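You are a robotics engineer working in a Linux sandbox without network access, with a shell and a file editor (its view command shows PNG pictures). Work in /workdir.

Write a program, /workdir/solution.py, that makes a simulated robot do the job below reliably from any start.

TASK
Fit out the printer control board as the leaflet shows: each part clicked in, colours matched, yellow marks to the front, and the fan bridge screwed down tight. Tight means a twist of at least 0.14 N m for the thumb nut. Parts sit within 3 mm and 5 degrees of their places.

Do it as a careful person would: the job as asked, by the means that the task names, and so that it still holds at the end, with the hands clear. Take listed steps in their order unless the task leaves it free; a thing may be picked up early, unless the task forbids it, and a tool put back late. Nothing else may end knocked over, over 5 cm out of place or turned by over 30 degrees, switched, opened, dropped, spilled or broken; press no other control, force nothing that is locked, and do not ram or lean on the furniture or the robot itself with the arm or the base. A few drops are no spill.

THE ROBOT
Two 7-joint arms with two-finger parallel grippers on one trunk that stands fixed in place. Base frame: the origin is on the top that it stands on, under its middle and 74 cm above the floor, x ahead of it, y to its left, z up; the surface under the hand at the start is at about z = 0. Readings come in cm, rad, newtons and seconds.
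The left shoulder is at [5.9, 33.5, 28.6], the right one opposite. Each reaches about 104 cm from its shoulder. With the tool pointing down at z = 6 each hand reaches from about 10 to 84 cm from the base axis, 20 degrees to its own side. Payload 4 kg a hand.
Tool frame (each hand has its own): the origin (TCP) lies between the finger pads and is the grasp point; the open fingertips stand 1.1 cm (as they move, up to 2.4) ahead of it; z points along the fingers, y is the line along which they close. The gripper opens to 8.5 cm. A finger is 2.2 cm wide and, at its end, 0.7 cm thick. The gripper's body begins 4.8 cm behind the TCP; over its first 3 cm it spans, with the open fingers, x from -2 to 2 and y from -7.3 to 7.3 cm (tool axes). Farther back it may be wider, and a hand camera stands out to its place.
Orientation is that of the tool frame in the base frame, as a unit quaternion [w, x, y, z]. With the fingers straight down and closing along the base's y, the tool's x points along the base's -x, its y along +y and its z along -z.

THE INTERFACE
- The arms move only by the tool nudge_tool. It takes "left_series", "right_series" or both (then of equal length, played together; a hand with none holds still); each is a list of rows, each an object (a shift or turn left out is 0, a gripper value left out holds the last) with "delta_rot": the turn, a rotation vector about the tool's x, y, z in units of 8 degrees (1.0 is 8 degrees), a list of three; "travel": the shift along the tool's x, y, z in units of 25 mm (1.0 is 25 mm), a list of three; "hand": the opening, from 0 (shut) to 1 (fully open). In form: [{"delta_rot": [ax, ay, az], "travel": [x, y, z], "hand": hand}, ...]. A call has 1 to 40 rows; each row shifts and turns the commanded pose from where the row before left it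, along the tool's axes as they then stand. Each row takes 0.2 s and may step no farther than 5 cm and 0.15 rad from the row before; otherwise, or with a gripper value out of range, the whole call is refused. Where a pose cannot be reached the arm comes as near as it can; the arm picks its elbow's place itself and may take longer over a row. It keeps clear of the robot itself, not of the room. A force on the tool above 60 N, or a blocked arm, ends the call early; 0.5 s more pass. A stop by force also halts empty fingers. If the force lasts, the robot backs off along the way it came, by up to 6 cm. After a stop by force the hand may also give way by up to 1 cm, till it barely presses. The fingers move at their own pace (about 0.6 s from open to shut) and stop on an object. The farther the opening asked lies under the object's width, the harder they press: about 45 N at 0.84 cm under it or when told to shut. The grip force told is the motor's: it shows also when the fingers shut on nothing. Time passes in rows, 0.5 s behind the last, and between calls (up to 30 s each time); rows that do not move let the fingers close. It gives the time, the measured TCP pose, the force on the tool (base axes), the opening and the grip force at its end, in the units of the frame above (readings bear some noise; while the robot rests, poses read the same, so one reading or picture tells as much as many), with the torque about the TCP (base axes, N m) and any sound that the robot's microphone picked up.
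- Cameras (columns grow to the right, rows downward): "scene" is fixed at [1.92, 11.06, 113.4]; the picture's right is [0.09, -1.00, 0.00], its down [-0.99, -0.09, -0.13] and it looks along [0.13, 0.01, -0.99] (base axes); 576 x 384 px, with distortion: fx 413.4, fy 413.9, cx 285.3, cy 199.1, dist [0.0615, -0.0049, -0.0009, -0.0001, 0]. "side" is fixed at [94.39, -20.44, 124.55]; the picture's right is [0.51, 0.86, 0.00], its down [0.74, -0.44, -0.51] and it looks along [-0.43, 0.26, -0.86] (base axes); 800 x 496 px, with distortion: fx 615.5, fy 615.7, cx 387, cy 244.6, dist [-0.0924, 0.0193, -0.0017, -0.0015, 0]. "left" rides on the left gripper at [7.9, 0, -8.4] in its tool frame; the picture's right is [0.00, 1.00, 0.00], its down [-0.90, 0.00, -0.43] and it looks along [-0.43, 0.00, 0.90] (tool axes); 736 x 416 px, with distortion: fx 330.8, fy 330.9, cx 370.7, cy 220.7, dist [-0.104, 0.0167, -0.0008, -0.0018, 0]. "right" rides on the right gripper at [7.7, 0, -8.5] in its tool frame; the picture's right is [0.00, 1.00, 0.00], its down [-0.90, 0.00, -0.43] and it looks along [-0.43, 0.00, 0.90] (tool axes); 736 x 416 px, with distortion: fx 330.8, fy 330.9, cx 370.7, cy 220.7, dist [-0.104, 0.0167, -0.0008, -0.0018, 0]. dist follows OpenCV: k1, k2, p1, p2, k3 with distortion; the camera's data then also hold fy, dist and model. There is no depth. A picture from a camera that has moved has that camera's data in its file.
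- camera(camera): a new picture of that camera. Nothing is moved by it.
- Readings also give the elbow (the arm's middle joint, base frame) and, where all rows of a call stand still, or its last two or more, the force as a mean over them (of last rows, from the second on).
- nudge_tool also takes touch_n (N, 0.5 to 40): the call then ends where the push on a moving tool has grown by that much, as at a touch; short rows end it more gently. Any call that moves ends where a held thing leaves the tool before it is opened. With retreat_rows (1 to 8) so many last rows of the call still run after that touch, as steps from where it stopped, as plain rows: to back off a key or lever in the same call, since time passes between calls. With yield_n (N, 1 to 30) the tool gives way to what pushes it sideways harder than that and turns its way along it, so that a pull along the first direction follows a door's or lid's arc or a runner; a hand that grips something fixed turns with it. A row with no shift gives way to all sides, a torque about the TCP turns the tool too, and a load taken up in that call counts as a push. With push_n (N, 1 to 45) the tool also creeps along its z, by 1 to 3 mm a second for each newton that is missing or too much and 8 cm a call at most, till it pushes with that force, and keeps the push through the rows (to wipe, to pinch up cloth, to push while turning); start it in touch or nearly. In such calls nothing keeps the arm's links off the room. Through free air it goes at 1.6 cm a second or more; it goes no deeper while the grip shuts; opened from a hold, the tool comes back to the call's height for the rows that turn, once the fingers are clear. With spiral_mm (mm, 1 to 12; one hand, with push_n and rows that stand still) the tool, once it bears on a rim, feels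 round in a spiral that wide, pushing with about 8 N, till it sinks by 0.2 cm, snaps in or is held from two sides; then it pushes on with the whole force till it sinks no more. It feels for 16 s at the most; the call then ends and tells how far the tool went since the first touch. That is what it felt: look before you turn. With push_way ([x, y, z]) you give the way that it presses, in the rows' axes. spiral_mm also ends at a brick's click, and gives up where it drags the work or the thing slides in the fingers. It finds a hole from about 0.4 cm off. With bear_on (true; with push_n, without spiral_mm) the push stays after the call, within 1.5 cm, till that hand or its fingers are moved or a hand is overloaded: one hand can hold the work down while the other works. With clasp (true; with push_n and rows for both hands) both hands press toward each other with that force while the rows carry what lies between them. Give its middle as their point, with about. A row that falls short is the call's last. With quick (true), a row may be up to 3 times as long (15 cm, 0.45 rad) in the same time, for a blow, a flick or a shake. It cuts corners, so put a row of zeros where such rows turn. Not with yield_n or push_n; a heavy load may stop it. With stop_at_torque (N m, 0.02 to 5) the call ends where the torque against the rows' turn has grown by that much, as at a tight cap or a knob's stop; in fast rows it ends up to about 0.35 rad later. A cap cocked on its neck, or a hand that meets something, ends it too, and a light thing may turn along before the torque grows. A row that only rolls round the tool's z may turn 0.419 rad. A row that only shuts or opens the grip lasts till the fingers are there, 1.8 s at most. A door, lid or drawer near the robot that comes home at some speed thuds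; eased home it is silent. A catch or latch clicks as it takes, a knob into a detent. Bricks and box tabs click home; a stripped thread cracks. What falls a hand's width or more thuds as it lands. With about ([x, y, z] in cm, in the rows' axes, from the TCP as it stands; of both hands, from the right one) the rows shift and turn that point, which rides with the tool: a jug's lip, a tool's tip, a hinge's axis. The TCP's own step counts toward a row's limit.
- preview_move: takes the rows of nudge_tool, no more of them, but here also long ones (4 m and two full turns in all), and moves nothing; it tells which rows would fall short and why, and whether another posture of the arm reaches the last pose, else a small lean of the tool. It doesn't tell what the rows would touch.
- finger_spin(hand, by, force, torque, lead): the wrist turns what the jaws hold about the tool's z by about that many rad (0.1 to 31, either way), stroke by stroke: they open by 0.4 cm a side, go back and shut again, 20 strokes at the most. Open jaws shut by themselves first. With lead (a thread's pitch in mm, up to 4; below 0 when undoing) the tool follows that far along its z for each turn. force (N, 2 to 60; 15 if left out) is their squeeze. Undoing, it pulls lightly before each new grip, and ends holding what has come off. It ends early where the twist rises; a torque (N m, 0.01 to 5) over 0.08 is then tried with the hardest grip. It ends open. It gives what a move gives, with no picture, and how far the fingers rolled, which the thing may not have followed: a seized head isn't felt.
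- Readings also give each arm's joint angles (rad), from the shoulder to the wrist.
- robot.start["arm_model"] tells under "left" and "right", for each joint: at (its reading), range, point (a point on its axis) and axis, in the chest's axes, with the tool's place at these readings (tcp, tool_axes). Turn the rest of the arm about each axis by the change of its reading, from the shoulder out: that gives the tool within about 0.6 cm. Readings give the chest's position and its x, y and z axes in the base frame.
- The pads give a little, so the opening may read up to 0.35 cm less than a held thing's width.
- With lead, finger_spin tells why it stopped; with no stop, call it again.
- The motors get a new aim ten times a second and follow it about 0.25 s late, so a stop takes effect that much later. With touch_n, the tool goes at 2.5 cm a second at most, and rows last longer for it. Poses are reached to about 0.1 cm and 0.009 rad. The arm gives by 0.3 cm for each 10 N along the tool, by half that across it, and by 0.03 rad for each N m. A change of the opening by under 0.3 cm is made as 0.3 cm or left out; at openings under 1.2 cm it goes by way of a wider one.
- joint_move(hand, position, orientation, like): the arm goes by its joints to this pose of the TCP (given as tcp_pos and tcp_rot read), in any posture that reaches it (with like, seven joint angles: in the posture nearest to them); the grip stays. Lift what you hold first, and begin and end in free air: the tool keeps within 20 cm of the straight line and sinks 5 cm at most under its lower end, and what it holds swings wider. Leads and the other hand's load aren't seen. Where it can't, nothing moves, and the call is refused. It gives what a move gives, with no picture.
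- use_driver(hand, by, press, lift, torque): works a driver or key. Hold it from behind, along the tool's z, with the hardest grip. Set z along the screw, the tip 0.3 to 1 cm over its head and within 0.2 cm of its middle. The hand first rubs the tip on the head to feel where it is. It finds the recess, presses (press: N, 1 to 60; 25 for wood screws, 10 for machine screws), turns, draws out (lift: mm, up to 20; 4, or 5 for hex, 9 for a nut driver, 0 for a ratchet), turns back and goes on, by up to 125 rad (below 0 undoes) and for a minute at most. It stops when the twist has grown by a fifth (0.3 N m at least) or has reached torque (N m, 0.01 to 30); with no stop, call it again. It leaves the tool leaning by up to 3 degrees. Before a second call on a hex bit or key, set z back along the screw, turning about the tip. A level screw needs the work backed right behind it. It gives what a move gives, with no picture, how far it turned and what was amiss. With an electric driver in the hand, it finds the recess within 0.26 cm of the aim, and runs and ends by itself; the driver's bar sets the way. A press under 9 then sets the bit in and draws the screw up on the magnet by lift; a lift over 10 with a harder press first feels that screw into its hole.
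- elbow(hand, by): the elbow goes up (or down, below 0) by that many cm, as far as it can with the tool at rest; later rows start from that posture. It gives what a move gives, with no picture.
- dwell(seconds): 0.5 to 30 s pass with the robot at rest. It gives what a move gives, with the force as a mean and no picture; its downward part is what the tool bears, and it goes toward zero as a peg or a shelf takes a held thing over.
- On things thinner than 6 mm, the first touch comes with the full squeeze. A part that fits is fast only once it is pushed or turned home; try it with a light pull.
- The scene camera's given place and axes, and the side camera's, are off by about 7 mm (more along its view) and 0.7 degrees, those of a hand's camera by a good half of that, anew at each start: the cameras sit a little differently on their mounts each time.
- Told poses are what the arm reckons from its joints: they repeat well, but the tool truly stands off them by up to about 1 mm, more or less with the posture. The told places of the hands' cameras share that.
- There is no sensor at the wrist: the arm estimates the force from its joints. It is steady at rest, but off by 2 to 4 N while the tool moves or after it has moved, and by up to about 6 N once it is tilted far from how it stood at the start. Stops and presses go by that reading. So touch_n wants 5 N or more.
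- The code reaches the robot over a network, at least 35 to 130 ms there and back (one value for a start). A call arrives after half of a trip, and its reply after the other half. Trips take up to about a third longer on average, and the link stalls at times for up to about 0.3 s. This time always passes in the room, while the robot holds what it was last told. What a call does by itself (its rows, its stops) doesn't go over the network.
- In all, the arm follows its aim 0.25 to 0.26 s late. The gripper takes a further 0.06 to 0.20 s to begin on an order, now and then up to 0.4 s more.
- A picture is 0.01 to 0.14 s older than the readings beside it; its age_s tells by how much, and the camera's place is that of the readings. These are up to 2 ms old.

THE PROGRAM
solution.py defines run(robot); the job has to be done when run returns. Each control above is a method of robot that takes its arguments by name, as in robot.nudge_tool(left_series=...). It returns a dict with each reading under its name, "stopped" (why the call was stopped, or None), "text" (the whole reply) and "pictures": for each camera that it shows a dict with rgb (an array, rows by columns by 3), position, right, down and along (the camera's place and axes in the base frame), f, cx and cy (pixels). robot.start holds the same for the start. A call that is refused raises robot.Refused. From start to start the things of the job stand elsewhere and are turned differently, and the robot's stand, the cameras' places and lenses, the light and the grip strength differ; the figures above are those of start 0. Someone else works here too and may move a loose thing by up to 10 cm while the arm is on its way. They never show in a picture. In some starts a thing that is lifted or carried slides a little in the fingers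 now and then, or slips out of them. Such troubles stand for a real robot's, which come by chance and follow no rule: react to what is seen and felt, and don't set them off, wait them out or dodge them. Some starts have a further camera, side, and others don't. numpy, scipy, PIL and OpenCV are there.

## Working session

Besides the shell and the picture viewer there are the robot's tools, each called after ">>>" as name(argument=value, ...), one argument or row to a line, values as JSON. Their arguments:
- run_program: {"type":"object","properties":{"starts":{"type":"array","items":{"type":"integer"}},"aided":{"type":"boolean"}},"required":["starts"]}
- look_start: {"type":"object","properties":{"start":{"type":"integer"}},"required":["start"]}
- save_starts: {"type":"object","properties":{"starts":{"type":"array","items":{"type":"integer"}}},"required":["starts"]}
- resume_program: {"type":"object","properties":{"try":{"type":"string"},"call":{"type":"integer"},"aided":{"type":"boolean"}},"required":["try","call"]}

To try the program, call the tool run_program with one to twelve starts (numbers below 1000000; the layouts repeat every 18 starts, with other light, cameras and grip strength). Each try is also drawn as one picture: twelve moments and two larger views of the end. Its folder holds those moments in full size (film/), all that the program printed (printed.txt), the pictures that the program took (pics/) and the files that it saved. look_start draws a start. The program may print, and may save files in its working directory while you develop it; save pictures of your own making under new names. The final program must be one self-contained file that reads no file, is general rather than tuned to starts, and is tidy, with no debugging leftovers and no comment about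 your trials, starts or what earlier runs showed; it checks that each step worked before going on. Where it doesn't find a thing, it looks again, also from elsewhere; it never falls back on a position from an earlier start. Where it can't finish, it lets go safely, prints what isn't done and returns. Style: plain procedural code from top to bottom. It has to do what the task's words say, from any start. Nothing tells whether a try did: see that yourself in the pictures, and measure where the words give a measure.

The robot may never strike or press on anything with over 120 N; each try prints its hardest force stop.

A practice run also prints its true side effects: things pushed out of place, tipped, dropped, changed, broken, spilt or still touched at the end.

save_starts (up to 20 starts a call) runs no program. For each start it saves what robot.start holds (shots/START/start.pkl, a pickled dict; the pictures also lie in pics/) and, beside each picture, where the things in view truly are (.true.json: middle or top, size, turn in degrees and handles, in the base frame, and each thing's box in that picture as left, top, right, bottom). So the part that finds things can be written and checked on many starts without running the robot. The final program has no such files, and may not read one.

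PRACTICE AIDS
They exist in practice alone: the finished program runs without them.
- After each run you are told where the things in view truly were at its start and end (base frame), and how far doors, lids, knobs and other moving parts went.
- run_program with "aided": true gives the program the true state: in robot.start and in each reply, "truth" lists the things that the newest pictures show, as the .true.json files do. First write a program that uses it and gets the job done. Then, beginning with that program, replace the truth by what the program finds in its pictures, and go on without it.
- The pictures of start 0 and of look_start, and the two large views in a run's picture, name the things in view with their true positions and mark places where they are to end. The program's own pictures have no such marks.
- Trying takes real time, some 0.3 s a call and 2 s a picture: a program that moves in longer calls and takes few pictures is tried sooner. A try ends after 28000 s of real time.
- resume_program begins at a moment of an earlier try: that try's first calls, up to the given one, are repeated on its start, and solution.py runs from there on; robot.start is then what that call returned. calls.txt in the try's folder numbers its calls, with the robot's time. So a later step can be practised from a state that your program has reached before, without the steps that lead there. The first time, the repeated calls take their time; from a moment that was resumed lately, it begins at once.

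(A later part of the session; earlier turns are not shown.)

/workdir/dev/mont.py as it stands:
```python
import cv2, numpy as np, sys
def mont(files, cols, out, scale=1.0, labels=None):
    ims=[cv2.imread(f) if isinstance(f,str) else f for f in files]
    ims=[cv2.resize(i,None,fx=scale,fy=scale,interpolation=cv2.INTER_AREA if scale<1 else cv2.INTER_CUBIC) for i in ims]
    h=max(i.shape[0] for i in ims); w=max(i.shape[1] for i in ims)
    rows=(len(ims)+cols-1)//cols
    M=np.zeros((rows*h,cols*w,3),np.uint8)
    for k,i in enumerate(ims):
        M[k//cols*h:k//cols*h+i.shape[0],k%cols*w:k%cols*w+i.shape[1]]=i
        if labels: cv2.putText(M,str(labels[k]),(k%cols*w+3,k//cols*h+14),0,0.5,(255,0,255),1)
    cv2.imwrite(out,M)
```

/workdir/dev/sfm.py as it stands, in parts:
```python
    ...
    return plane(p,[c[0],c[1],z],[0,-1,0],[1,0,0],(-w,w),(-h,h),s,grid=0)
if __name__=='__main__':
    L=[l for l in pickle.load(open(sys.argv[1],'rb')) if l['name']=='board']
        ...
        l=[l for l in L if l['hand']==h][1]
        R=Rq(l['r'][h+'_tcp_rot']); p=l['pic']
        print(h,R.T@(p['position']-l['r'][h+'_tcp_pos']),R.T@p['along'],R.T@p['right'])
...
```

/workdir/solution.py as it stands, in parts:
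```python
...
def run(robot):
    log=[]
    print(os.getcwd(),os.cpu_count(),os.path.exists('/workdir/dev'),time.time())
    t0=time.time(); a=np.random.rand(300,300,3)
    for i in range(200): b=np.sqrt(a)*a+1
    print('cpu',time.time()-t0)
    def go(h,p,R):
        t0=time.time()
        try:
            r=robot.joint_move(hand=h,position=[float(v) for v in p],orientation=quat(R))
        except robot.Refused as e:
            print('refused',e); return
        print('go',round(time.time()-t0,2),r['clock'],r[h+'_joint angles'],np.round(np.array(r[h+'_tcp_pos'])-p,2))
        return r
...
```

```bash
mkdir -p /workdir/dev/src; cd /workdir/dev/src; cat > 00_head.py <<'E'
"""Fit out the printer control board with two arms and their hand cameras.

Lengths are in cm, angles in rad, and poses are 4 x 4 matrices in the base frame unless their
name says otherwise. A part's own z points up and its yellow mark to -y once it is fitted.
"""
import itertools
from types import SimpleNamespace as Record

import cv2
import numpy as np
from scipy.spatial.transform import Rotation
E
cat > 10_geometry.py <<'E'


# ---------------------------------------------------------------- geometry

X, Y, Z = np.eye(3)
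DEG = np.pi / 180
DOWN = np.diag([-1.0, 1.0, -1.0])


def unit(v):
    return v / np.maximum(np.linalg.norm(v, axis=-1, keepdims=True), 1e-12)


def turn(vector):
    """Rotation matrices for one rotation vector or many."""
    vector = np.array(vector, float)
    return Rotation.from_rotvec(vector.reshape(-1, 3)).as_matrix().reshape(vector.shape + (3,))


def turn_vector(rot):
    return Rotation.from_matrix(rot.reshape(-1, 3, 3)).as_rotvec().reshape(rot.shape[:-1])


def angle_between(a, b):
    return np.arccos(np.clip(((a * b).sum((-1, -2)) - 1) / 2, -1, 1))


def pose(rot=np.eye(3), at=(0, 0, 0)):
    rot, at = np.asarray(rot), np.asarray(at)
    result = np.zeros(np.broadcast_shapes(rot.shape[:-2], at.shape[:-1]) + (4, 4))
    result[..., :3, :3], result[..., :3, 3], result[..., 3, 3] = rot, at, 1
    return result


def shift(x=0.0, y=0.0, z=0.0):
    return pose(at=(x, y, z))


def twist(six):
    return pose(turn(six[..., 3:6]), six[..., :3])


def inverse(frame):
    rot = np.swapaxes(frame[..., :3, :3], -1, -2)
    return pose(rot, -(rot @ frame[..., :3, 3:])[..., 0])


def carry(frame, points):
    """Points given in a frame, in the axes that the frame stands in."""
    if frame.ndim == 2:
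        return points @ frame[:3, :3].T + frame[:3, 3]
    return points @ np.swapaxes(frame[..., :3, :3], -1, -2) + frame[..., None, :3, 3]


def sphere_points(count):
    k = np.arange(count) + 0.5
    z = 1 - 2 * k / count
    return np.stack([np.sqrt(1 - z * z) * np.cos(2.39996 * k), np.sqrt(1 - z * z) * np.sin(2.39996 * k), z], 1)


def box(paint, x, y, low, high, width, depth):
    return paint, (x, y, (low + high) / 2), (width / 2, depth / 2, (high - low) / 2), False


def rod(paint, x, y, low, high, diameter):
    return paint, (x, y, (low + high) / 2), (diameter / 2, diameter / 2, (high - low) / 2), True


def shape(solids):
    """A rigid thing made of upright boxes and rods, each in one paint."""
    paint, middle, half, is_round = zip(*solids)
    return Record(paint=np.array([PAINT_NAMES.index(p) for p in paint]), middle=np.array(middle, float),
                  half=np.array(half, float), round=np.array(is_round), cache={})


def cast(thing, origin, rays):
    """How far each ray goes till it meets the thing, and the solid that it meets (-1 for none)."""
    start = (origin[..., None, :] - thing.middle).astype(np.float32)
    way = np.where(np.abs(rays) < 1e-7, 1e-7, rays)[:, None, :].astype(np.float32)
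    half = thing.half.astype(np.float32)
    centre = [-start[..., k] / way[..., k] for k in range(3)]
    spread = [half[:, k] / np.abs(way[..., k]) for k in range(3)]
    near = np.maximum(centre[0] - spread[0], centre[1] - spread[1])
    far = np.minimum(centre[0] + spread[0], centre[1] + spread[1])
    if thing.round.any():
        ox, oy, dx, dy = start[..., thing.round, 0], start[..., thing.round, 1], way[..., 0], way[..., 1]
        flat = dx * dx + dy * dy
        chord = (flat * half[thing.round, 0] ** 2 - (ox * dy - oy * dx) ** 2) / flat ** 2
        chord = np.sign(chord) * np.sqrt(np.abs(chord))
        near[:, thing.round] = -(ox * dx + oy * dy) / flat - chord
        far[:, thing.round] = -(ox * dx + oy * dy) / flat + chord
    near, far = np.maximum(near, centre[2] - spread[2]), np.minimum(far, centre[2] + spread[2])
    near = np.where((near <= far) & (far > 0), near, np.inf)
    reach = near.min(1)
    return reach, np.where(np.isfinite(reach), near.argmin(1), -1)


def distance_to(thing, points):
    """Signed distance from points in the thing's frame to its surface."""
    offset = np.abs(points[:, None, :].astype(np.float32) - thing.middle.astype(np.float32))
    x, y, z = (offset[..., k] - thing.half[:, k].astype(np.float32) for k in range(3))
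    if thing.round.any():
        x[:, thing.round] = np.hypot(offset[:, thing.round, 0], offset[:, thing.round, 1]) - thing.half[thing.round, 0]
        y[:, thing.round] = -9
    outside = np.sqrt(np.maximum(x, 0) ** 2 + np.maximum(y, 0) ** 2 + np.maximum(z, 0) ** 2)
    return (outside + np.minimum(np.maximum(np.maximum(x, y), z), 0)).min(1)


def cell_middles(half, step):
    count = max(1, int(round(2 * half / step)))
    return (np.arange(count) + 0.5) / count * 2 - 1
E
cat > 31_edges.py <<'E'


def edge_points(thing, eye, step):
    """Points on the outlines of the thing's solids as seen from an eye: solid, place in it, direction."""
    solids, places, directions = [], [], []
    for k, half in enumerate(thing.half):
        if thing.round[k]:
            angle = np.pi * cell_middles(np.pi * half[0], min(step, half[0]))
            ring = np.stack([np.cos(angle), np.sin(angle), 0 * angle], 1)
            lines = [(ring + side * Z, np.cross(Z, ring)) for side in (-1, 1)]
            across = unit(np.cross(Z, eye - thing.middle[k] + 1e-6 * X))
            lines += [(side * across + cell_middles(half[2], step)[:, None] * Z, Z) for side in (-1, 1)]
        else:
            lines = [(cell_middles(half[i], step)[:, None] * a + s * b + t * c, a)
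                     for i, (a, b, c) in enumerate(((X, Y, Z), (Y, Z, X), (Z, X, Y))) if half[i] > 0.1
                     for s in (-1, 1) for t in (-1, 1)]
        for place, direction in lines:
            solids.append(np.full(len(place), k))
            places.append(place)
            directions.append(np.broadcast_to(direction, place.shape))
    return np.concatenate(solids), np.concatenate(places), np.concatenate(directions)


def paint_along(thing, frame, eye, rays, hiders):
    """Range and paint that each ray meets first; hiders are (thing, pose) pairs, and OPEN is none."""
    reach, paint = np.full(len(rays), np.inf), np.full(len(rays), OPEN)
    own = np.zeros(len(rays), bool)
    for k, (other, other_frame) in enumerate([(thing, frame)] + list(hiders)):
        far, solid = cast(other, carry(inverse(other_frame), eye), rays @ other_frame[:3, :3])
        nearer = far < reach
        reach[nearer], paint[nearer], own[nearer] = far[nearer], other.paint[solid[nearer]], k == 0
    return reach, paint, own


def match_edges(view, thing, frame, search, step):
    """Pair points on the thing's colour edges with the nearest fitting edge in the picture."""
    camera = camera_pose(view)
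    eye = camera[:3, 3]
    solid, place, direction = edge_points(thing, carry(inverse(frame), eye), step)
    local = thing.middle[solid] + thing.half[solid] * place
    points = carry(frame, local)
    pixel, depth = project(view, points, camera)
    keep = in_picture(view, pixel, depth, search + 3)
    keep[keep] = paint_along(thing, frame, eye, unit(points[keep] - eye), view.hiders)[0] > \
        np.linalg.norm(points[keep] - eye, axis=1) - 0.04
    solid, place, local, points, pixel, depth = (a[keep] for a in (solid, place, local, points, pixel, depth))
    direction = direction[keep] @ frame[:3, :3].T
    sideways = unit(np.cross(points - eye, direction)) * depth[:, None] / view.focal[0]
    sides = [paint_along(thing, frame, eye, unit(points + by * sideways - eye), view.hiders)
             for by in (-2.0, -0.7, 0.7, 2.0)]
    before, after = sides[1][1], sides[2][1]
    keep = (before != after) & (sides[0][1] == before) & (sides[3][1] == after)
    keep &= (sides[1][2] | (before == OPEN)) & (sides[2][2] | (after == OPEN)) | \
        (sides[1][2] & (sides[2][0] > sides[1][0])) | (sides[2][2] & (sides[1][0] > sides[2][0]))
    keep &= (before != VAGUE) & (after != VAGUE)
    if not keep.any():
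        return None
    solid, place, local, points, pixel, direction, sideways, before, after = (
        a[keep] for a in (solid, place, local, points, pixel, direction, sideways, before, after))
    along = unit(project(view, points + 0.01 * direction, camera)[0] - pixel)
    normal = np.stack([-along[:, 1], along[:, 0]], 1)
    normal *= np.sign(((project(view, points + sideways, camera)[0] - pixel) * normal).sum(1))[:, None]
    offsets = np.arange(-search - 2, search + 2.1, 0.5)
    line = pixel[:, None] + offsets[:, None] * normal[:, None]
    profile = sum(sample(view.image, line + by * along[:, None]) for by in (-1, 0, 1)) / 3
    first = np.where((before == OPEN)[:, None], profile[:, :3].mean(1), PAINT_COLOURS[before])
    second = np.where((after == OPEN)[:, None], profile[:, -3:].mean(1), PAINT_COLOURS[after])
    rise = ((profile[:, 4:] - profile[:, :-4]) * unit(second - first)[:, None]).sum(2)
    offsets = offsets[2:-2]
    peaks = (rise[:, 1:-1] >= rise[:, :-2]) & (rise[:, 1:-1] > rise[:, 2:])
    best = (np.where(peaks, rise[:, 1:-1], 0) * np.exp(-0.5 * (offsets[1:-1] / search) ** 2)).argmax(1) + 1
    row = np.arange(len(best))
    left, top, right = rise[row, best - 1], rise[row, best], rise[row, best + 1]
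    found = offsets[best] + 0.25 * (left - right) / np.minimum(left - 2 * top + right, -1e-6)
    weight = np.where(peaks[row, best - 1], np.clip((top - 0.02) / 0.12, 0, 1), 0)
    return Record(view=view, solid=solid, place=place, local=local, normal=normal, weight=weight,
                  target=(pixel * normal).sum(1) + np.clip(found, -search - 1, search + 1))


def edge_errors(match, frame, camera):
    return (project(match.view, carry(frame, match.local), camera)[0] * match.normal).sum(1) - match.target


def solve(errors, weight, start, spread, scale, mean=0.0):
    """Robust least squares for pixel errors, with a normal prior of the given spread on each unknown."""
    value = np.array(start, float)
    base = errors(value)
    slope = np.stack([(errors(value + 1e-4 * e) - base) / 1e-4 for e in np.eye(len(value))], 1)
    change = np.zeros(len(value))
    for soft in (3 * scale, 2 * scale, scale, scale, scale):
        trust = weight / (1 + ((base + slope @ change) / soft) ** 2) ** 2
        change = -np.linalg.solve(slope.T @ (trust[:, None] * slope) + np.diag(1 / np.square(spread)),
                                  slope.T @ (trust * base) + (value - mean) / np.square(spread))
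    return value + change
E
cat > 30_camera.py <<'E'


# ---------------------------------------------------------------- pictures

def make_view(picture, mount):
    """A picture with its camera's data. mount is the shared correction of that camera's place."""
    rgb = picture["rgb"].astype(np.float32) / 255
    axes = np.stack([picture[k] for k in ("right", "down", "along")], 1)
    told = pose(Rotation.from_matrix(axes).as_matrix(), np.array(picture["position"], float))
    return Record(image=rgb, told=told, mount=mount, hiders=[],
                  focal=np.array([picture["f"], picture.get("fy", picture["f"])], float),
                  centre=np.array([picture["cx"], picture["cy"]], float),
                  lens=np.array(picture.get("dist", np.zeros(5)), float))


def table_colour(image):
    """The median colour of the wood in a picture, and the share of the picture that it fills."""
    red, green, blue = np.moveaxis(image[::3, ::3], 2, 0)
    wood = (red > 1.03 * green) & (red < 1.45 * green) & (blue < 0.84 * green) & (blue > 0.5 * green) & (red > 0.4)
    return np.median(image[::3, ::3][wood], axis=0) if wood.any() else WOOD, wood.mean()


def camera_pose(view):
    return view.told @ twist(view.mount)


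def project(view, points, camera=None):
    """Pixels and depths of base-frame points."""
    camera = camera_pose(view) if camera is None else camera
    seen = (points - camera[:3, 3]) @ camera[:3, :3]
    depth = seen[..., 2]
    x, y = (np.clip(seen[..., k] / np.maximum(depth, 1e-3), -1.8, 1.8) for k in (0, 1))
    k1, k2, p1, p2, k3 = view.lens
    r2 = x * x + y * y
    gain = 1 + r2 * (k1 + r2 * (k2 + r2 * k3))
    bent = np.stack([x * gain + 2 * p1 * x * y + p2 * (r2 + 2 * x * x),
                     y * gain + 2 * p2 * x * y + p1 * (r2 + 2 * y * y)], -1)
    return bent * view.focal + view.centre, depth


def pixel_rays(view, pixels):
    matrix = np.array([[view.focal[0], 0, view.centre[0]], [0, view.focal[1], view.centre[1]], [0, 0, 1]])
    flat = cv2.undistortPoints(np.asarray(pixels, float).reshape(-1, 1, 2), matrix, view.lens)[:, 0]
    return unit(np.c_[flat, np.ones(len(flat))]) @ camera_pose(view)[:3, :3].T


def in_picture(view, pixel, depth, margin):
    size = np.array(view.image.shape[1::-1]) - 1
    return (depth > 1) & (pixel >= margin).all(-1) & (pixel <= size - margin).all(-1)


def sample(image, pixel):
    return cv2.remap(image, pixel.astype(np.float32), None, cv2.INTER_LINEAR, borderMode=cv2.BORDER_REPLICATE)
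E
cat > 20_paints.py <<'E'


# ---------------------------------------------------------------- what things look like

WOOD = np.array([0.72, 0.59, 0.40])
PAINTS = {
    "wood": (0.72, 0.59, 0.40), "black": (0.07, 0.07, 0.07), "white": (0.85, 0.85, 0.83),
    "metal": (0.6, 0.6, 0.6), "grey": (0.4, 0.4, 0.4), "board": (0.2, 0.42, 0.22),
    "yellow": (0.85, 0.72, 0.15), "gold": (0.7, 0.5, 0.15), "brass": (0.6, 0.45, 0.1),
    "red": (0.62, 0.1, 0.1), "blue": (0.12, 0.22, 0.55), "purple": (0.3, 0.15, 0.45),
    "green": (0.15, 0.48, 0.17), "orange": (0.8, 0.33, 0.1), "teal": (0.1, 0.5, 0.5),
    "navy": (0.08, 0.08, 0.15), "vague": (0.3, 0.3, 0.3), "open": (0.5, 0.5, 0.5)}
PAINT_NAMES = list(PAINTS)
PAINT_COLOURS = np.array(list(PAINTS.values()))
VAGUE, OPEN = PAINT_NAMES.index("vague"), PAINT_NAMES.index("open")


def finger_tip(gap):
    """How far the fingertips stand ahead of the TCP."""
    return np.sqrt(5.75 ** 2 - (gap / 2 - 0.55) ** 2) - 3.32


def finger_shape(gap):
    tip, face = finger_tip(gap), gap / 2
    solids = []
    for side in (-1, 1):
        solids += [box("vague", 0, side * (face + 0.35), tip - 3.75, tip, 2.25, 0.72),
                   box("vague", 0, side * (face + 1.0), tip - 4, tip - 0.6, 1.6, 0.7),
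                   box("vague", 0, side * (face + 1.5), tip - 7, tip - 3.6, 3.4, 3.2)]
    return shape(solids)
E
cd /workdir; cat > dev/build.py <<'E'
import glob,sys,re
def source(debug=True,upto='99'):
    out=[]
    for f in sorted(glob.glob('/workdir/dev/src/*.py')):
        n=f.split('/')[-1]
        if n[:2]>upto: continue
        if 'dbg' in n and not debug: continue
        for l in open(f):
            if '#DBG' in l and not debug: continue
            out.append(l)
    return ''.join(out)
if __name__=='__main__':
    a=sys.argv[1:]
    s=source('final' not in a)
    for x in a:
        if x.endswith('.py'): s+='\n'+open(x).read()
    open('/workdir/solution.py','w').write(s)
    compile(s,'solution.py','exec'); print(len(s.splitlines()),'lines')
E
cat > dev/lib.py <<'E'
import sys,pickle,time,json,glob,os
sys.path.insert(0,'/workdir/dev')
from build import source
open('/tmp/_src.py','w').write(source())
exec(compile(source(),'/tmp/_src.py','exec'))
from mont import mont
np.set_printoptions(precision=3,suppress=True,linewidth=170)
def Rq(q): return Rotation.from_quat([q[1],q[2],q[3],q[0]]).as_matrix()
def bgr(im): return np.ascontiguousarray((np.clip(im,0,1)*255).astype(np.uint8)[:,:,::-1])
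def overlay(view,thing,frame,size=None,out=400,step=0.06,color=(255,0,255),gamma=.8):
    cam=camera_pose(view); eye=cam[:3,3]
    s,pl,_=edge_points(thing,carry(inverse(frame),eye),step)
    P=carry(frame,thing.middle[s]+thing.half[s]*pl)
    vis=paint_along(thing,frame,eye,unit(P-eye),view.hiders)[0]>np.linalg.norm(P-eye,axis=1)-.03
    px,d=project(view,P)
    c=(px.min(0)+px.max(0))/2; w=size or (px.max(0)-px.min(0)).max()*1.35+10
    k=out/w; M=np.array([[-k,0,out/2+k*c[0]],[0,-k,out/2+k*c[1]]])
    im=cv2.warpAffine(bgr(np.clip(view.image,0,1)**gamma),M,(out,out),flags=cv2.INTER_CUBIC)
    for u in px[vis]@M[:,:2].T+M[:,2]:
        if 0<=u[0]<out-1 and 0<=u[1]<out-1: im[int(round(u[1])),int(round(u[0]))]=color
    return im
E
cat > dev/fitboard.py <<'E'
from lib import *
P=dict(z=1.2,W=20.9,D=12.9,bw=22.4,bd=14.4,bz=-0.7,dx=1.88,dy=3.85,drow=.635,dl=2.2,dw=.4,dh=.75,ly=1.9,lw=2.0,ld=1.12,
 px=-1.43,py=-2.15,prow=.76,pl=3.95,pw=.4,ph=.75,rx=2.93,ry=-.75,rrow=.45,rl=1.4,rw=.45,rh=.75,
 fx=-7.1,fy1=-.75,fy2=-4.3,fl=1.9,fw=.5,fh=.8,gx=3.35,gy=-4.7,gl=2.25,gw=1.05,gh=.85,ox=7.75,oy=-4.7,ol=1.75,ow=1.05,oh=.85,
 c1x=-4.35,c1y=.2,c2x=-4.38,c2y=-2.15,c3x=6.2,c3y=.42,c4x=7.78,c4y=-1.15,ch=.15,Fx=-1.42,Fy=-5.9,Fw=4.55,Fd=.8,
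 capy=5.8,caph=.77,capd=.63,sx=9.0,sy=3.85,sh=4.7,sd=.5,s0=3.3,tw=13.3,td=2.3,tz=-.7)
def make(p):
    p=Record(**p); S=[box('board',0,0,-.16,0,p.W,p.D),box('grey',0,0,-p.z,p.bz,p.bw,p.bd),box('grey',0,0,-p.z,p.tz-.002,2*p.tw,p.td)]
    for k,c in zip((-3,-1,1,3),('vague','vague','vague','white')):
        S+=[box('black',k*p.dx+s*p.drow,p.dy,0,p.dh,p.dw,p.dl) for s in(-1,1)]+[box(c,k*p.dx,p.ly,0,.004,p.lw,p.ld),rod('black',k*p.dx,p.capy,0,p.caph-.01,p.capd),rod('white',k*p.dx,p.capy,p.caph-.01,p.caph,p.capd)]
    S+=[box('black',p.px+s*p.prow,p.py,0,p.ph,p.pw,p.pl) for s in(-1,1)]
    S+=[box('black',p.rx+s*p.rrow,p.ry,0,p.rh,p.rw,p.rl) for s in(-1,1)]
    S+=[box('black',p.fx,y,0,p.fh,p.fl,p.fw) for y in(p.fy1,p.fy2)]+[box('vague',-9.2,y,0,.004,2,1.12) for y in(p.fy1,p.fy2)]
    S+=[box('green',p.gx,p.gy,0,p.gh,p.gl,p.gw),box('orange',p.ox,p.oy,0,p.oh,p.ol,p.ow)]
    S+=[box('black',p.gx,p.gy,0,p.gh+.002,p.gl-.3,p.gw-.3),box('vague',p.ox,p.oy,0,p.oh+.002,p.ol-.3,p.ow-.3)]
    S+=[box('black',x,y,0,p.ch,w,d) for x,y,w,d in((p.c1x,p.c1y,.6,.5),(p.c2x,p.c2y,.8,1.4),(p.c3x,p.c3y,1,.4),(p.c4x,p.c4y,1.2,1.2))]
    S+=[box('yellow',p.Fx,p.Fy,0,.004,p.Fw,p.Fd)]
    for s in(-1,1): S+=[rod('black',s*p.sx,p.sy,0,p.s0,p.sd),rod('vague',s*p.sx,p.sy,p.s0,p.sh-.01,p.sd),rod('white',s*p.sx,p.sy,p.sh-.01,p.sh,p.sd)]
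    return shape(S)
def load(runs,name='board'):
    V=[];M=[]
    for run in runs:
        L=[l for l in pickle.load(open(f'/workdir/runs/{run}/log.pkl','rb')) if l['name']==name]
        for h in('left','right'):
            m=np.zeros(6); M.append(m)
            for l in L:
                if l['hand']!=h: continue
                v=make_view(l['pic'],m); v.image=(v.image*WOOD/table_colour(v.image)[0]).astype(np.float32)
                v.tool=pose(Rq(l['r'][h+'_tcp_rot']),l['r'][h+'_tcp_pos']); v.hiders=[(finger_shape(8.5),v.tool)]; v.k=len(M)-1; V.append(v)
    return V,M
if __name__=='__main__':
    V,M=load(['005_start0','005_start18'])
    B=np.array([35.3,14.1,-np.pi/2-.009]); keys=list(P); pv=np.array([P[k] for k in keys],float); p0=pv.copy()
    off=np.zeros((len(V),6))
    def frame(B,z): return pose(turn(B[2]*Z),[B[0],B[1],z])
    for it,search in enumerate([8,8,6,4,3,2,2,2,2,2]):
        t=time.time(); th=make(dict(zip(keys,pv))); F=frame(B,pv[0]); ms=[]
        for i,v in enumerate(V):
            told=v.told; v.told=pose(at=off[i,:3])@told@pose(turn(off[i,3:])); ms.append(match_edges(v,th,F,search,.3)); v.told=told
        nb=3+6*len(M); npar=len(pv); n=nb+npar+off.size
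        H=np.zeros((n,n)); g=np.zeros(n); res=[]
        ths=[make(dict(zip(keys,pv+1e-4*e))) for e in np.eye(npar)]
        for i,(v,m) in enumerate(zip(V,ms)):
            def err(B=B,mt=v.mount,th=th,z=pv[0],o=off[i]):
                m.local=th.middle[m.solid]+th.half[m.solid]*m.place
                return edge_errors(m,frame(B,z),pose(at=o[:3])@v.told@pose(turn(o[3:]))@twist(mt))
            r=err(); J=[err(B=B+1e-4*e) for e in np.eye(3)]+[err(mt=v.mount+1e-4*e) for e in np.eye(6)]+[err(th=t2,z=pv[0]+1e-4*(k==0)) for k,t2 in enumerate(ths)]+[err(o=off[i]+1e-4*e) for e in np.eye(6)]
            J=(np.array(J).T-r[:,None])/1e-4; idx=np.r_[0:3,3+6*v.k:9+6*v.k,nb:nb+npar,nb+npar+6*i:nb+npar+6*i+6]
            w=m.weight/(1+(r/(.35*search))**2)**2
            H[np.ix_(idx,idx)]+=J.T@(w[:,None]*J); g[idx]+=J.T@(w*r); res.append(np.median(np.abs(r[m.weight>.3])))
        sp=np.r_[np.full(3,10),np.tile([.4]*3+[.01]*3,len(M)),[.3]+[.2 if it>2 else .003]*(npar-1),np.tile([.01]*3+[.0003]*3,len(V))]
        cur=np.r_[np.zeros(3),np.concatenate(M),pv-p0,off.ravel()]
        d=-np.linalg.solve(H+np.diag(1/sp**2),g+cur/sp**2)
        B+=d[:3]; pv+=d[nb:nb+npar]; off+=d[nb+npar:].reshape(-1,6)
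        for k,m in enumerate(M): m+=d[3+6*k:9+6*k]
        print(it,round(time.time()-t,1),B,pv[0],np.mean(res),np.max(res))
    print(np.array(M)); print(' '.join(f'{k}={v:.3f}' for k,v in zip(keys,pv)))
    for k in range(4): print(off[[v.k==k for v in V]].std(0)*[1,1,1,57,57,57])
    print(off[13:26]*[1,1,1,57,57,57])
    th=make(dict(zip(keys,pv))); ims=[]
    for i in (15,17):
        v=V[i]; v.told=pose(at=off[i,:3])@v.told@pose(turn(off[i,3:])); ims.append(overlay(v,th,frame(B,pv[0]),size=380,out=1400)[300:1150])
    mont(ims,1,'/workdir/viz/a.png')
E
cd dev; python3 fitboard.py
```

```text
0 7.0 [35.289 14.064 -1.57 ] 1.3835509876766094 3.180180890669955 4.984121853081575
1 6.6 [35.285 14.035 -1.563] 1.4804684420428043 2.2934959371996912 4.547400384557292
2 6.1 [35.28  14.024 -1.56 ] 1.5000642739543804 1.5319839052072661 3.531010200042081
3 6.5 [35.29  14.017 -1.559] 1.4802898552279653 1.1056383908362863 2.728590346652595
4 6.4 [35.291 14.01  -1.561] 1.4806826396955155 0.8355917859963836 2.0942476198927125
5 6.4 [35.29  14.003 -1.563] 1.50571904733834 0.6245149541514942 1.4879064728154106
6 6.2 [35.289 13.998 -1.565] 1.5064271199790256 0.5902114733606524 1.3862431140252909
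7 6.7 [35.288 13.994 -1.568] 1.5001817912209416 0.5594263323274037 1.4922989742168795
8 6.6 [35.287 13.992 -1.569] 1.496997839593066 0.5220167582983627 1.5778823770068584
9 6.6 [35.286 13.99  -1.57 ] 1.4955707141777994 0.49731135287162676 1.6269284652909164
[[ 0.329 -0.457 -0.251 -0.026 -0.014 -0.003]
 [ 0.104 -0.091 -0.419 -0.01   0.005 -0.009]
 [ 0.456  0.323  0.177  0.003  0.    -0.001]
 [-0.174 -0.075  0.294 -0.003  0.005 -0.003]]
z=1.496 W=20.959 D=12.980 bw=22.987 bd=14.589 bz=-0.976 dx=1.896 dy=3.780 drow=0.638 dl=2.239 dw=0.421 dh=0.771 ly=1.904 lw=2.041 ld=1.159 px=-1.404 py=-2.198 prow=0.761 pl=3.966 pw=0.428 ph=0.773 rx=2.980 ry=-0.800 rrow=0.506 rl=1.416 rw=0.525 rh=0.715 fx=-7.206 fy1=-0.793 fy2=-4.385 fl=1.998 fw=0.616 fh=0.673 gx=3.379 gy=-4.778 gl=2.264 gw=1.027 gh=1.006 ox=7.767 oy=-4.797 ol=1.757 ow=1.013 oh=1.170 c1x=-4.386 c1y=0.201 c2x=-4.393 c2y=-2.191 c3x=6.181 c3y=0.395 c4x=7.781 c4y=-1.188 ch=0.112 Fx=-1.399 Fy=-5.931 Fw=4.615 Fd=0.856 capy=5.795 caph=0.713 capd=0.575 sx=9.160 sy=3.804 sh=4.720 sd=0.485 s0=3.300 tw=13.700 td=2.458 tz=-1.189
[0.005 0.006 0.003 0.004 0.013 0.002]
[0.012 0.011 0.004 0.027 0.031 0.002]
[0.01  0.009 0.006 0.023 0.024 0.003]
[0.013 0.013 0.006 0.036 0.036 0.004]
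[[ 0.013 -0.03   0.003 -0.018 -0.045 -0.001]
 [-0.008 -0.025 -0.005  0.01  -0.026  0.002]
 [-0.014 -0.026 -0.005  0.016 -0.031 -0.001]
 [-0.012 -0.022  0.005  0.025 -0.009 -0.002]
 [-0.015 -0.024  0.006  0.022  0.019  0.001]
 [-0.013 -0.03   0.001  0.037  0.016  0.001]
 [-0.024 -0.034 -0.003  0.011  0.052  0.005]
 [-0.024 -0.048 -0.001 -0.027  0.059 -0.001]
 [-0.016 -0.018 -0.005  0.028  0.025  0.002]
 [-0.002 -0.017 -0.002  0.004 -0.027  0.   ]
 [ 0.01  -0.034  0.004 -0.037 -0.019 -0.003]
 [-0.002 -0.048  0.005 -0.059 -0.001 -0.003]
 [ 0.009 -0.009  0.002 -0.013 -0.013 -0.001]]
```

View /workdir/viz/a.png

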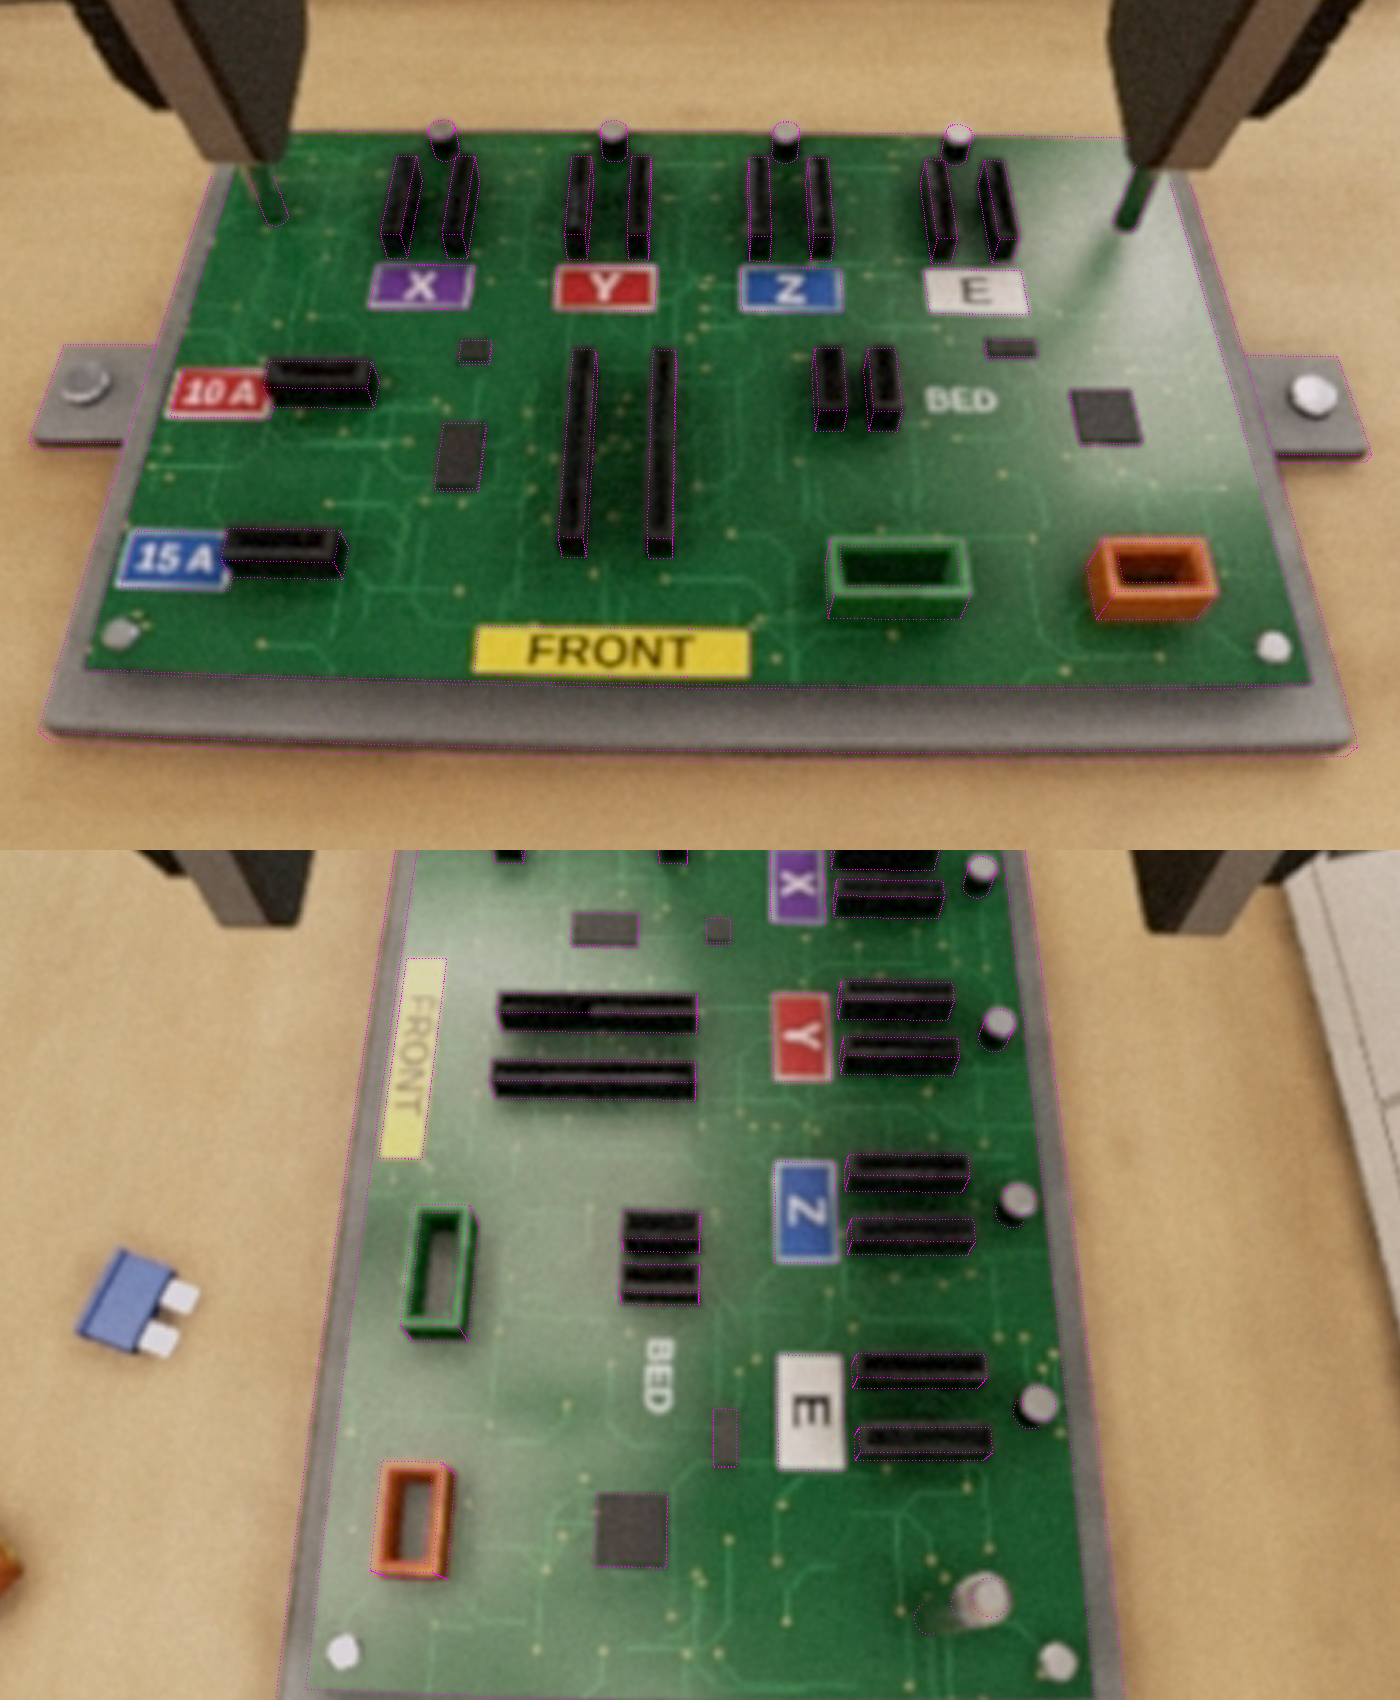

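```bash
cd /workdir/dev; python3 - <<'E'
import re
s=open('fitboard.py').read()
s=s.replace("B=np.array([35.3,14.1,-np.pi/2-.009]);","B=np.array([35.29,13.99,-np.pi/2]); M0=np.array([[ 0.329,-0.457,-0.251,-0.026,-0.014,-0.003],[ 0.104,-0.091,-0.419,-0.01,0.005,-0.009],[ 0.456,0.323,0.177,0.003,0.,-0.001],[-0.174,-0.075,0.294,-0.003,0.005,-0.003]])\n    for m,m0 in zip(M,M0): m+=m0\n    P.update({k:float(v) for k,v in (x.split('=') for x in 'z=1.496 W=21 D=13 bw=22.987 bd=14.589 bz=-0.976 dx=1.9 dy=3.8 drow=0.635 dl=2.239 dw=0.421 dh=0.771 ly=1.904 lw=2.041 ld=1.159 px=-1.4 py=-2.2 prow=0.761 pl=3.966 pw=0.428 ph=0.773 rx=3 ry=-0.800 rrow=0.506 rl=1.416 rw=0.525 rh=0.715 fx=-7.2 fy1=-0.8 fy2=-4.4 fl=1.998 fw=0.616 fh=0.673 gx=3.4 gy=-4.8 gl=2.264 gw=1.027 gh=1.006 ox=7.8 oy=-4.8 ol=1.757 ow=1.013 oh=1.0 c1x=-4.4 c2x=-4.4 c2y=-2.2 c4x=7.8 c4y=-1.2 c3y=.4 sx=9.2 sy=3.8 tw=13.7 tz=-1.189'.split())})\n   ")
s=s.replace("[8,8,6,4,3,2,2,2,2,2]","[5,5,4,4,3,3,3,2,2,2,2,2,2,2]").replace("(.35*search)","(.5*search)").replace("[.01]*3+[.0003]*3","[.02]*3+[.0005]*3")
open('fitboard.py','w').write(s)
E
python3 fitboard.py | tail -24
```

```text
12 5.7 [35.285 14.    -1.57 ] 1.3455229329968814 0.351392036143737 1.688596986630742
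13 5.9 [35.287 14.    -1.57 ] 1.3321058374490022 0.33300336687371074 1.5670447825061729
[[-0.036  0.193  0.6   -0.013  0.003  0.006]
 [ 0.088 -0.134 -0.287 -0.009  0.005 -0.009]
 [ 0.511  0.277  0.31   0.003 -0.001 -0.002]
 [-0.145 -0.115  0.426 -0.002  0.004 -0.003]]
z=1.332 W=20.975 D=12.998 bw=23.019 bd=14.616 bz=-0.995 dx=1.897 dy=3.767 drow=0.639 dl=2.274 dw=0.413 dh=0.783 ly=1.904 lw=2.044 ld=1.157 px=-1.396 py=-2.202 prow=0.760 pl=3.978 pw=0.421 ph=0.788 rx=2.986 ry=-0.804 rrow=0.507 rl=1.412 rw=0.516 rh=0.721 fx=-7.226 fy1=-0.800 fy2=-4.394 fl=2.028 fw=0.621 fh=0.654 gx=3.384 gy=-4.790 gl=2.268 gw=1.039 gh=1.012 ox=7.772 oy=-4.813 ol=1.773 ow=0.978 oh=1.204 c1x=-4.390 c1y=0.196 c2x=-4.396 c2y=-2.200 c3x=6.187 c3y=0.393 c4x=7.792 c4y=-1.188 ch=0.067 Fx=-1.400 Fy=-5.940 Fw=4.618 Fd=0.853 capy=5.798 caph=0.718 capd=0.575 sx=9.169 sy=3.795 sh=4.754 sd=0.481 s0=3.300 tw=13.735 td=2.493 tz=-1.236
[0.06  0.044 0.019 0.052 0.04  0.01 ]
[0.021 0.015 0.01  0.023 0.021 0.004]
[0.022 0.018 0.012 0.026 0.022 0.009]
[0.024 0.023 0.01  0.041 0.036 0.008]
[[ 0.013 -0.039  0.    -0.013 -0.037 -0.005]
 [ 0.016 -0.027 -0.017 -0.013 -0.012  0.004]
 [-0.055 -0.033 -0.016  0.034 -0.018 -0.004]
 [-0.03  -0.031  0.015  0.03  -0.005 -0.001]
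 [-0.022 -0.042  0.02   0.026  0.011  0.004]
 [-0.015 -0.01  -0.004  0.002  0.012 -0.001]
 [-0.034 -0.033 -0.006  0.003  0.035  0.01 ]
 [-0.041 -0.059 -0.011 -0.025  0.036 -0.006]
 [-0.018 -0.025  0.001  0.025  0.018  0.004]
 [-0.004 -0.024 -0.007  0.004 -0.021  0.002]
 [ 0.002 -0.034  0.004 -0.013 -0.011 -0.004]
 [-0.002 -0.065 -0.004 -0.048 -0.001 -0.004]
 [ 0.009 -0.013  0.    -0.012 -0.008 -0.001]]
```

```bash
cd /workdir/dev; cat >> src/31_edges.py <<'E'


def fit_edges(thing, frame, views, searches, step, spread=(0.5, 0.5, 0.5, 0.2, 0.2, 0.2)):
    """Refine a pose till the thing's edges lie on those in the views. Gives it with the last matches."""
    change, matches = np.zeros(6), []
    for search in searches:
        matches = [m for m in (match_edges(v, thing, frame @ twist(change), search, step) for v in views) if m]
        if not matches:
            break
        cameras = [camera_pose(m.view) for m in matches]
        change = solve(lambda six: np.concatenate([edge_errors(m, frame @ twist(six), c)
                                                   for m, c in zip(matches, cameras)]),
                       np.concatenate([m.weight for m in matches]), change, np.array(spread), 0.3 * search + 0.2)
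    return frame @ twist(change), matches


def edge_agreement(matches, frame):
    """The share of the expected edge points that have a clear edge within a pixel."""
    if not matches:
        return 0.0
    return float(np.concatenate([m.weight * (np.abs(edge_errors(m, frame, camera_pose(m.view))) < 1)
                                 for m in matches]).mean())
E
cat > fitboard2.py <<'E'
from fitboard import *
V,M=load(['005_start0','005_start18'])
P.update({k:float(v) for k,v in (x.split('=') for x in 'z=1.33 W=21 D=13 bw=23 bd=14.6 bz=-0.976 dx=1.9 dy=3.8 drow=0.635 dl=2.239 dw=0.421 dh=0.771 ly=1.904 lw=2.041 ld=1.159 px=-1.4 py=-2.2 prow=0.761 pl=3.966 pw=0.428 ph=0.773 rx=3 ry=-0.800 rrow=0.506 rl=1.416 rw=0.525 rh=0.715 fx=-7.2 fy1=-0.8 fy2=-4.4 fl=1.998 fw=0.616 fh=0.673 gx=3.4 gy=-4.8 gl=2.264 gw=1.027 gh=1.006 ox=7.8 oy=-4.8 ol=1.757 ow=1.013 oh=1.0 c1x=-4.4 c2x=-4.4 c2y=-2.2 c4x=7.8 c4y=-1.2 c3y=.4 sx=9.2 sy=3.8 tw=13.7 tz=-1.0'.split())})
keys=list(P); pv=np.array([P[k] for k in keys],float); p0=pv.copy()
B=np.array([35.29,14.0,-np.pi/2]); 
def frame(B,z): return pose(turn(B[2]*Z),[B[0],B[1],z])
th=make(P); F0=frame(B,1.33)
s=5
gx,gy=np.meshgrid(np.arange(-10,10.01,1/s),np.arange(-6.4,6.41,1/s))
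o=np.c_[gx.ravel(),gy.ravel(),np.full(gx.size,20.)]
k=cast(th,o,np.tile(-Z,(len(o),1)))[1]; T=PAINT_COLOURS[th.paint[k]].reshape(gx.shape+(3,)).astype(np.float32)
def hp(im):
    l=np.log(im.mean(2)+.08).astype(np.float32); return cv2.GaussianBlur(l,(0,0),.7)-cv2.GaussianBlur(l,(0,0),5)
Fs=[]
for v in V:
    gx,gy=np.meshgrid(np.arange(-12.4,12.41,1/s),np.arange(-8.8,8.81,1/s))
    im=sample(v.image,project(v,carry(F0,np.stack([gx,gy,0*gx+.3],-1)))[0])
    r=cv2.matchTemplate(hp(im),hp(T),cv2.TM_CCOEFF_NORMED); _,mx,_,loc=cv2.minMaxLoc(r)
    F=F0@shift(loc[0]/s-2.4,loc[1]/s-2.4); F,ms=fit_edges(th,F,[v],[5,4,3,2,2],.3,[1,1,1,.03,.03,.03]); Fs.append(F)
    print(f'{mx:.2f}/{edge_agreement(ms,F):.2f}',end=' ')
pickle.dump(Fs,open('/tmp/Fs.pkl','wb'))
off=np.zeros((len(V),6))
for it in range(8):
    search=2; th=make(dict(zip(keys,pv))); F=frame(B,pv[0]); ms=[]
    for i,v in enumerate(V):
        if it<1: ms.append(match_edges(v,th,Fs[i],search,.3)); continue
        told=v.told; v.told=pose(at=off[i,:3])@told@pose(turn(off[i,3:])); ms.append(match_edges(v,th,F,search,.3)); v.told=told
    for sub in range(3 if it==0 else 1):
        th=make(dict(zip(keys,pv)))
        nb=3+6*len(M); npar=len(pv); n=nb+npar+off.size
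        H=np.zeros((n,n)); g=np.zeros(n); res=[]
        ths=[make(dict(zip(keys,pv+1e-4*e))) for e in np.eye(npar)]
        for i,(v,m) in enumerate(zip(V,ms)):
            def err(B=B,mt=v.mount,th=th,z=pv[0],o=off[i]):
                m.local=th.middle[m.solid]+th.half[m.solid]*m.place
                return edge_errors(m,frame(B,z),pose(at=o[:3])@v.told@pose(turn(o[3:]))@twist(mt))
            r=err(); J=[err(B=B+1e-4*e) for e in np.eye(3)]+[err(mt=v.mount+1e-4*e) for e in np.eye(6)]+[err(th=t2,z=pv[0]+1e-4*(k==0)) for k,t2 in enumerate(ths)]+[err(o=off[i]+1e-4*e) for e in np.eye(6)]
            J=(np.array(J).T-r[:,None])/1e-4; idx=np.r_[0:3,3+6*v.k:9+6*v.k,nb:nb+npar,nb+npar+6*i:nb+npar+6*i+6]
            w=m.weight/(1+(r/(100 if it==0 and sub==0 else 1))**2)**2
            H[np.ix_(idx,idx)]+=J.T@(w[:,None]*J); g[idx]+=J.T@(w*r); res.append(np.median(np.abs(r[m.weight>.3])))
        sp=np.r_[np.full(3,10),np.tile([.4]*3+[.01]*3,len(M)),[.3]+[.2 if it>0 else .003]*(npar-1),np.tile([.04]*3+[.001]*3,len(V))]
        cur=np.r_[np.zeros(3),np.concatenate(M),pv-p0,off.ravel()]
        d=-np.linalg.solve(H+np.diag(1/sp**2),g+cur/sp**2)
        B+=d[:3]; pv+=d[nb:nb+npar]; off+=d[nb+npar:].reshape(-1,6)
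        for k,m in enumerate(M): m+=d[3+6*k:9+6*k]
    print(it,B,pv[0],np.mean(res),np.max(res))
print(np.array(M)); print(' '.join(f'{k}={v:.3f}' for k,v in zip(keys,pv)))
for k in range(4): print(off[[v.k==k for v in V]].std(0)*[1,1,1,57,57,57])
# offset as it acts at the board
for i in list(range(0,13))+list(range(26,39)):
    v=V[i]; c0=v.told@twist(v.mount); c1=pose(at=off[i,:3])@v.told@pose(turn(off[i,3:]))@twist(v.mount)
    print(i,(c1@inverse(c0)@np.r_[B[:2],1.3,1])[:3]-np.r_[B[:2],1.3], off[i,3:]*57, (inverse(v.tool)@v.told)[:3,3])
E
python3 fitboard2.py
```

```text
0.48/0.73 0.56/0.70 0.42/0.63 0.48/0.70 0.59/0.75 0.56/0.76 0.62/0.79 0.60/0.75 0.60/0.74 0.48/0.74 0.48/0.67 0.58/0.75 0.50/0.75 0.48/0.75 0.56/0.68 0.40/0.62 0.47/0.69 0.53/0.75 0.62/0.72 0.64/0.80 0.61/0.73 0.59/0.74 0.49/0.73 0.48/0.70 0.59/0.69 0.47/0.73 0.48/0.80 0.56/0.75 0.42/0.69 0.50/0.74 0.57/0.80 0.64/0.82 0.64/0.81 0.64/0.80 0.62/0.78 0.50/0.75 0.50/0.76 0.59/0.79 0.50/0.79 0.49/0.63 0.57/0.67 0.42/0.56 0.51/0.58 0.57/0.72 0.61/0.66 0.62/0.76 0.64/0.71 0.64/0.74 0.50/0.66 0.51/0.66 0.57/0.65 0.51/0.65 0 [35.292 14.018 -1.573] 1.2803978740824393 0.26998966912135275 0.3813921474182962
1 [35.294 14.018 -1.573] 1.2096463765757948 0.2672246180870768 0.37728102660020113
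2 [35.295 14.017 -1.573] 1.1941009965548626 0.2429229104382712 0.3470090922072018
3 [35.296 14.017 -1.572] 1.1879898947676908 0.24045070620243697 0.35588712480722506
4 [35.297 14.017 -1.572] 1.174206316739354 0.2415944466978886 0.36630459424497985
5 [35.296 14.017 -1.572] 1.1920870288752654 0.2388238969822418 0.3584476066745026
6 [35.296 14.017 -1.572] 1.2084163614430732 0.23747916076474926 0.35320573355961926
7 [35.296 14.017 -1.572] 1.2218209865839758 0.23579852852588476 0.35225596716077234
[[-0.026  0.662  0.916  0.001  0.003  0.009]
 [ 0.103 -0.155 -0.028 -0.009  0.005 -0.007]
 [ 0.532  0.24   0.564  0.003 -0.002  0.   ]
 [-0.118 -0.14   0.678 -0.002  0.003 -0.001]]
z=1.222 W=20.853 D=12.917 bw=22.891 bd=14.533 bz=-0.999 dx=1.886 dy=3.760 drow=0.635 dl=2.233 dw=0.418 dh=0.759 ly=1.892 lw=2.032 ld=1.146 px=-1.391 py=-2.187 prow=0.755 pl=3.951 pw=0.427 ph=0.781 rx=2.969 ry=-0.797 rrow=0.504 rl=1.410 rw=0.517 rh=0.719 fx=-7.181 fy1=-0.795 fy2=-4.368 fl=2.013 fw=0.617 fh=0.658 gx=3.364 gy=-4.759 gl=2.257 gw=1.036 gh=1.008 ox=7.726 oy=-4.768 ol=1.754 ow=1.023 oh=1.154 c1x=-4.366 c1y=0.197 c2x=-4.371 c2y=-2.187 c3x=6.149 c3y=0.392 c4x=7.743 c4y=-1.180 ch=0.073 Fx=-1.392 Fy=-5.904 Fw=4.590 Fd=0.849 capy=5.764 caph=0.711 capd=0.574 sx=9.114 sy=3.776 sh=4.720 sd=0.487 s0=3.300 tw=13.647 td=2.465 tz=-1.216
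[0.041 0.037 0.019 0.034 0.031 0.036]
[0.031 0.018 0.018 0.023 0.011 0.012]
[0.033 0.027 0.021 0.035 0.025 0.015]
[0.035 0.032 0.017 0.047 0.045 0.012]
0 [ 0.035 -0.076 -0.018] [-0.024 -0.04  -0.068] [ 7.812  0.055 -8.342]
1 [ 0.097 -0.03  -0.004] [-0.085  0.012 -0.042] [ 7.823  0.042 -8.382]
2 [-0.11  -0.107 -0.033] [ 0.012 -0.046 -0.016] [ 7.799  0.097 -8.364]
3 [ 0.01  -0.048  0.028] [-0.007 -0.004 -0.037] [ 7.86   0.108 -8.33 ]
4 [ 0.006  0.037 -0.012] [ 0.017 -0.003  0.041] [ 7.965  0.068 -8.33 ]
5 [ 0.028 -0.072  0.001] [0.004 0.027 0.031] [ 7.94   0.083 -8.317]
6 [ 0.045 -0.086 -0.012] [0.019 0.03  0.066] [ 7.933 -0.003 -8.337]
7 [ 0.021 -0.136  0.006] [0.027 0.032 0.02 ] [ 7.906 -0.072 -8.305]
8 [ 0.061 -0.012 -0.038] [0.024 0.052 0.01 ] [ 7.946  0.076 -8.335]
9 [ 0.026 -0.016 -0.018] [-0.022  0.01  -0.03 ] [ 7.791  0.062 -8.375]
10 [-0.04  -0.106  0.021] [ 0.041 -0.055  0.027] [ 7.768  0.012 -8.361]
11 [-0.027 -0.07  -0.006] [ 0.036 -0.005  0.004] [ 7.779 -0.053 -8.351]
12 [ 0.044 -0.044 -0.004] [-0.041 -0.009 -0.001] [ 7.81   0.087 -8.364]
26 [ 0.038  0.013 -0.018] [-0.006  0.003  0.026] [ 7.748  0.022 -8.434]
27 [0.124 0.016 0.016] [-0.073  0.008 -0.01 ] [ 7.748  0.011 -8.416]
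28 [-0.058 -0.005 -0.026] [0.021 0.008 0.003] [ 7.782  0.006 -8.427]
29 [ 0.006  0.068 -0.001] [ 0.05   0.022 -0.021] [ 7.728 -0.076 -8.437]
30 [0.047 0.082 0.006] [ 0.008  0.014 -0.003] [ 7.675 -0.119 -8.403]
31 [ 0.023 -0.038  0.002] [-0.042  0.01  -0.005] [ 7.638 -0.097 -8.45 ]
32 [ 0.029  0.028 -0.   ] [ 0.031 -0.007  0.023] [ 7.632 -0.063 -8.426]
33 [ 0.058  0.083 -0.021] [ 0.054 -0.054  0.006] [ 7.577  0.036 -8.455]
34 [ 0.024  0.034 -0.029] [ 0.02   0.015 -0.004] [ 7.67  -0.06  -8.431]
35 [ 0.052  0.029 -0.032] [-0.018  0.031 -0.006] [ 7.745 -0.021 -8.446]
36 [ 0.036 -0.011  0.036] [ 0.001 -0.024  0.023] [ 7.756  0.061 -8.397]
37 [0.093 0.002 0.028] [-0.016 -0.048 -0.021] [ 7.679  0.062 -8.401]
38 [ 0.054  0.02  -0.023] [-0.027  0.018 -0.012] [ 7.741 -0.026 -8.413]
```

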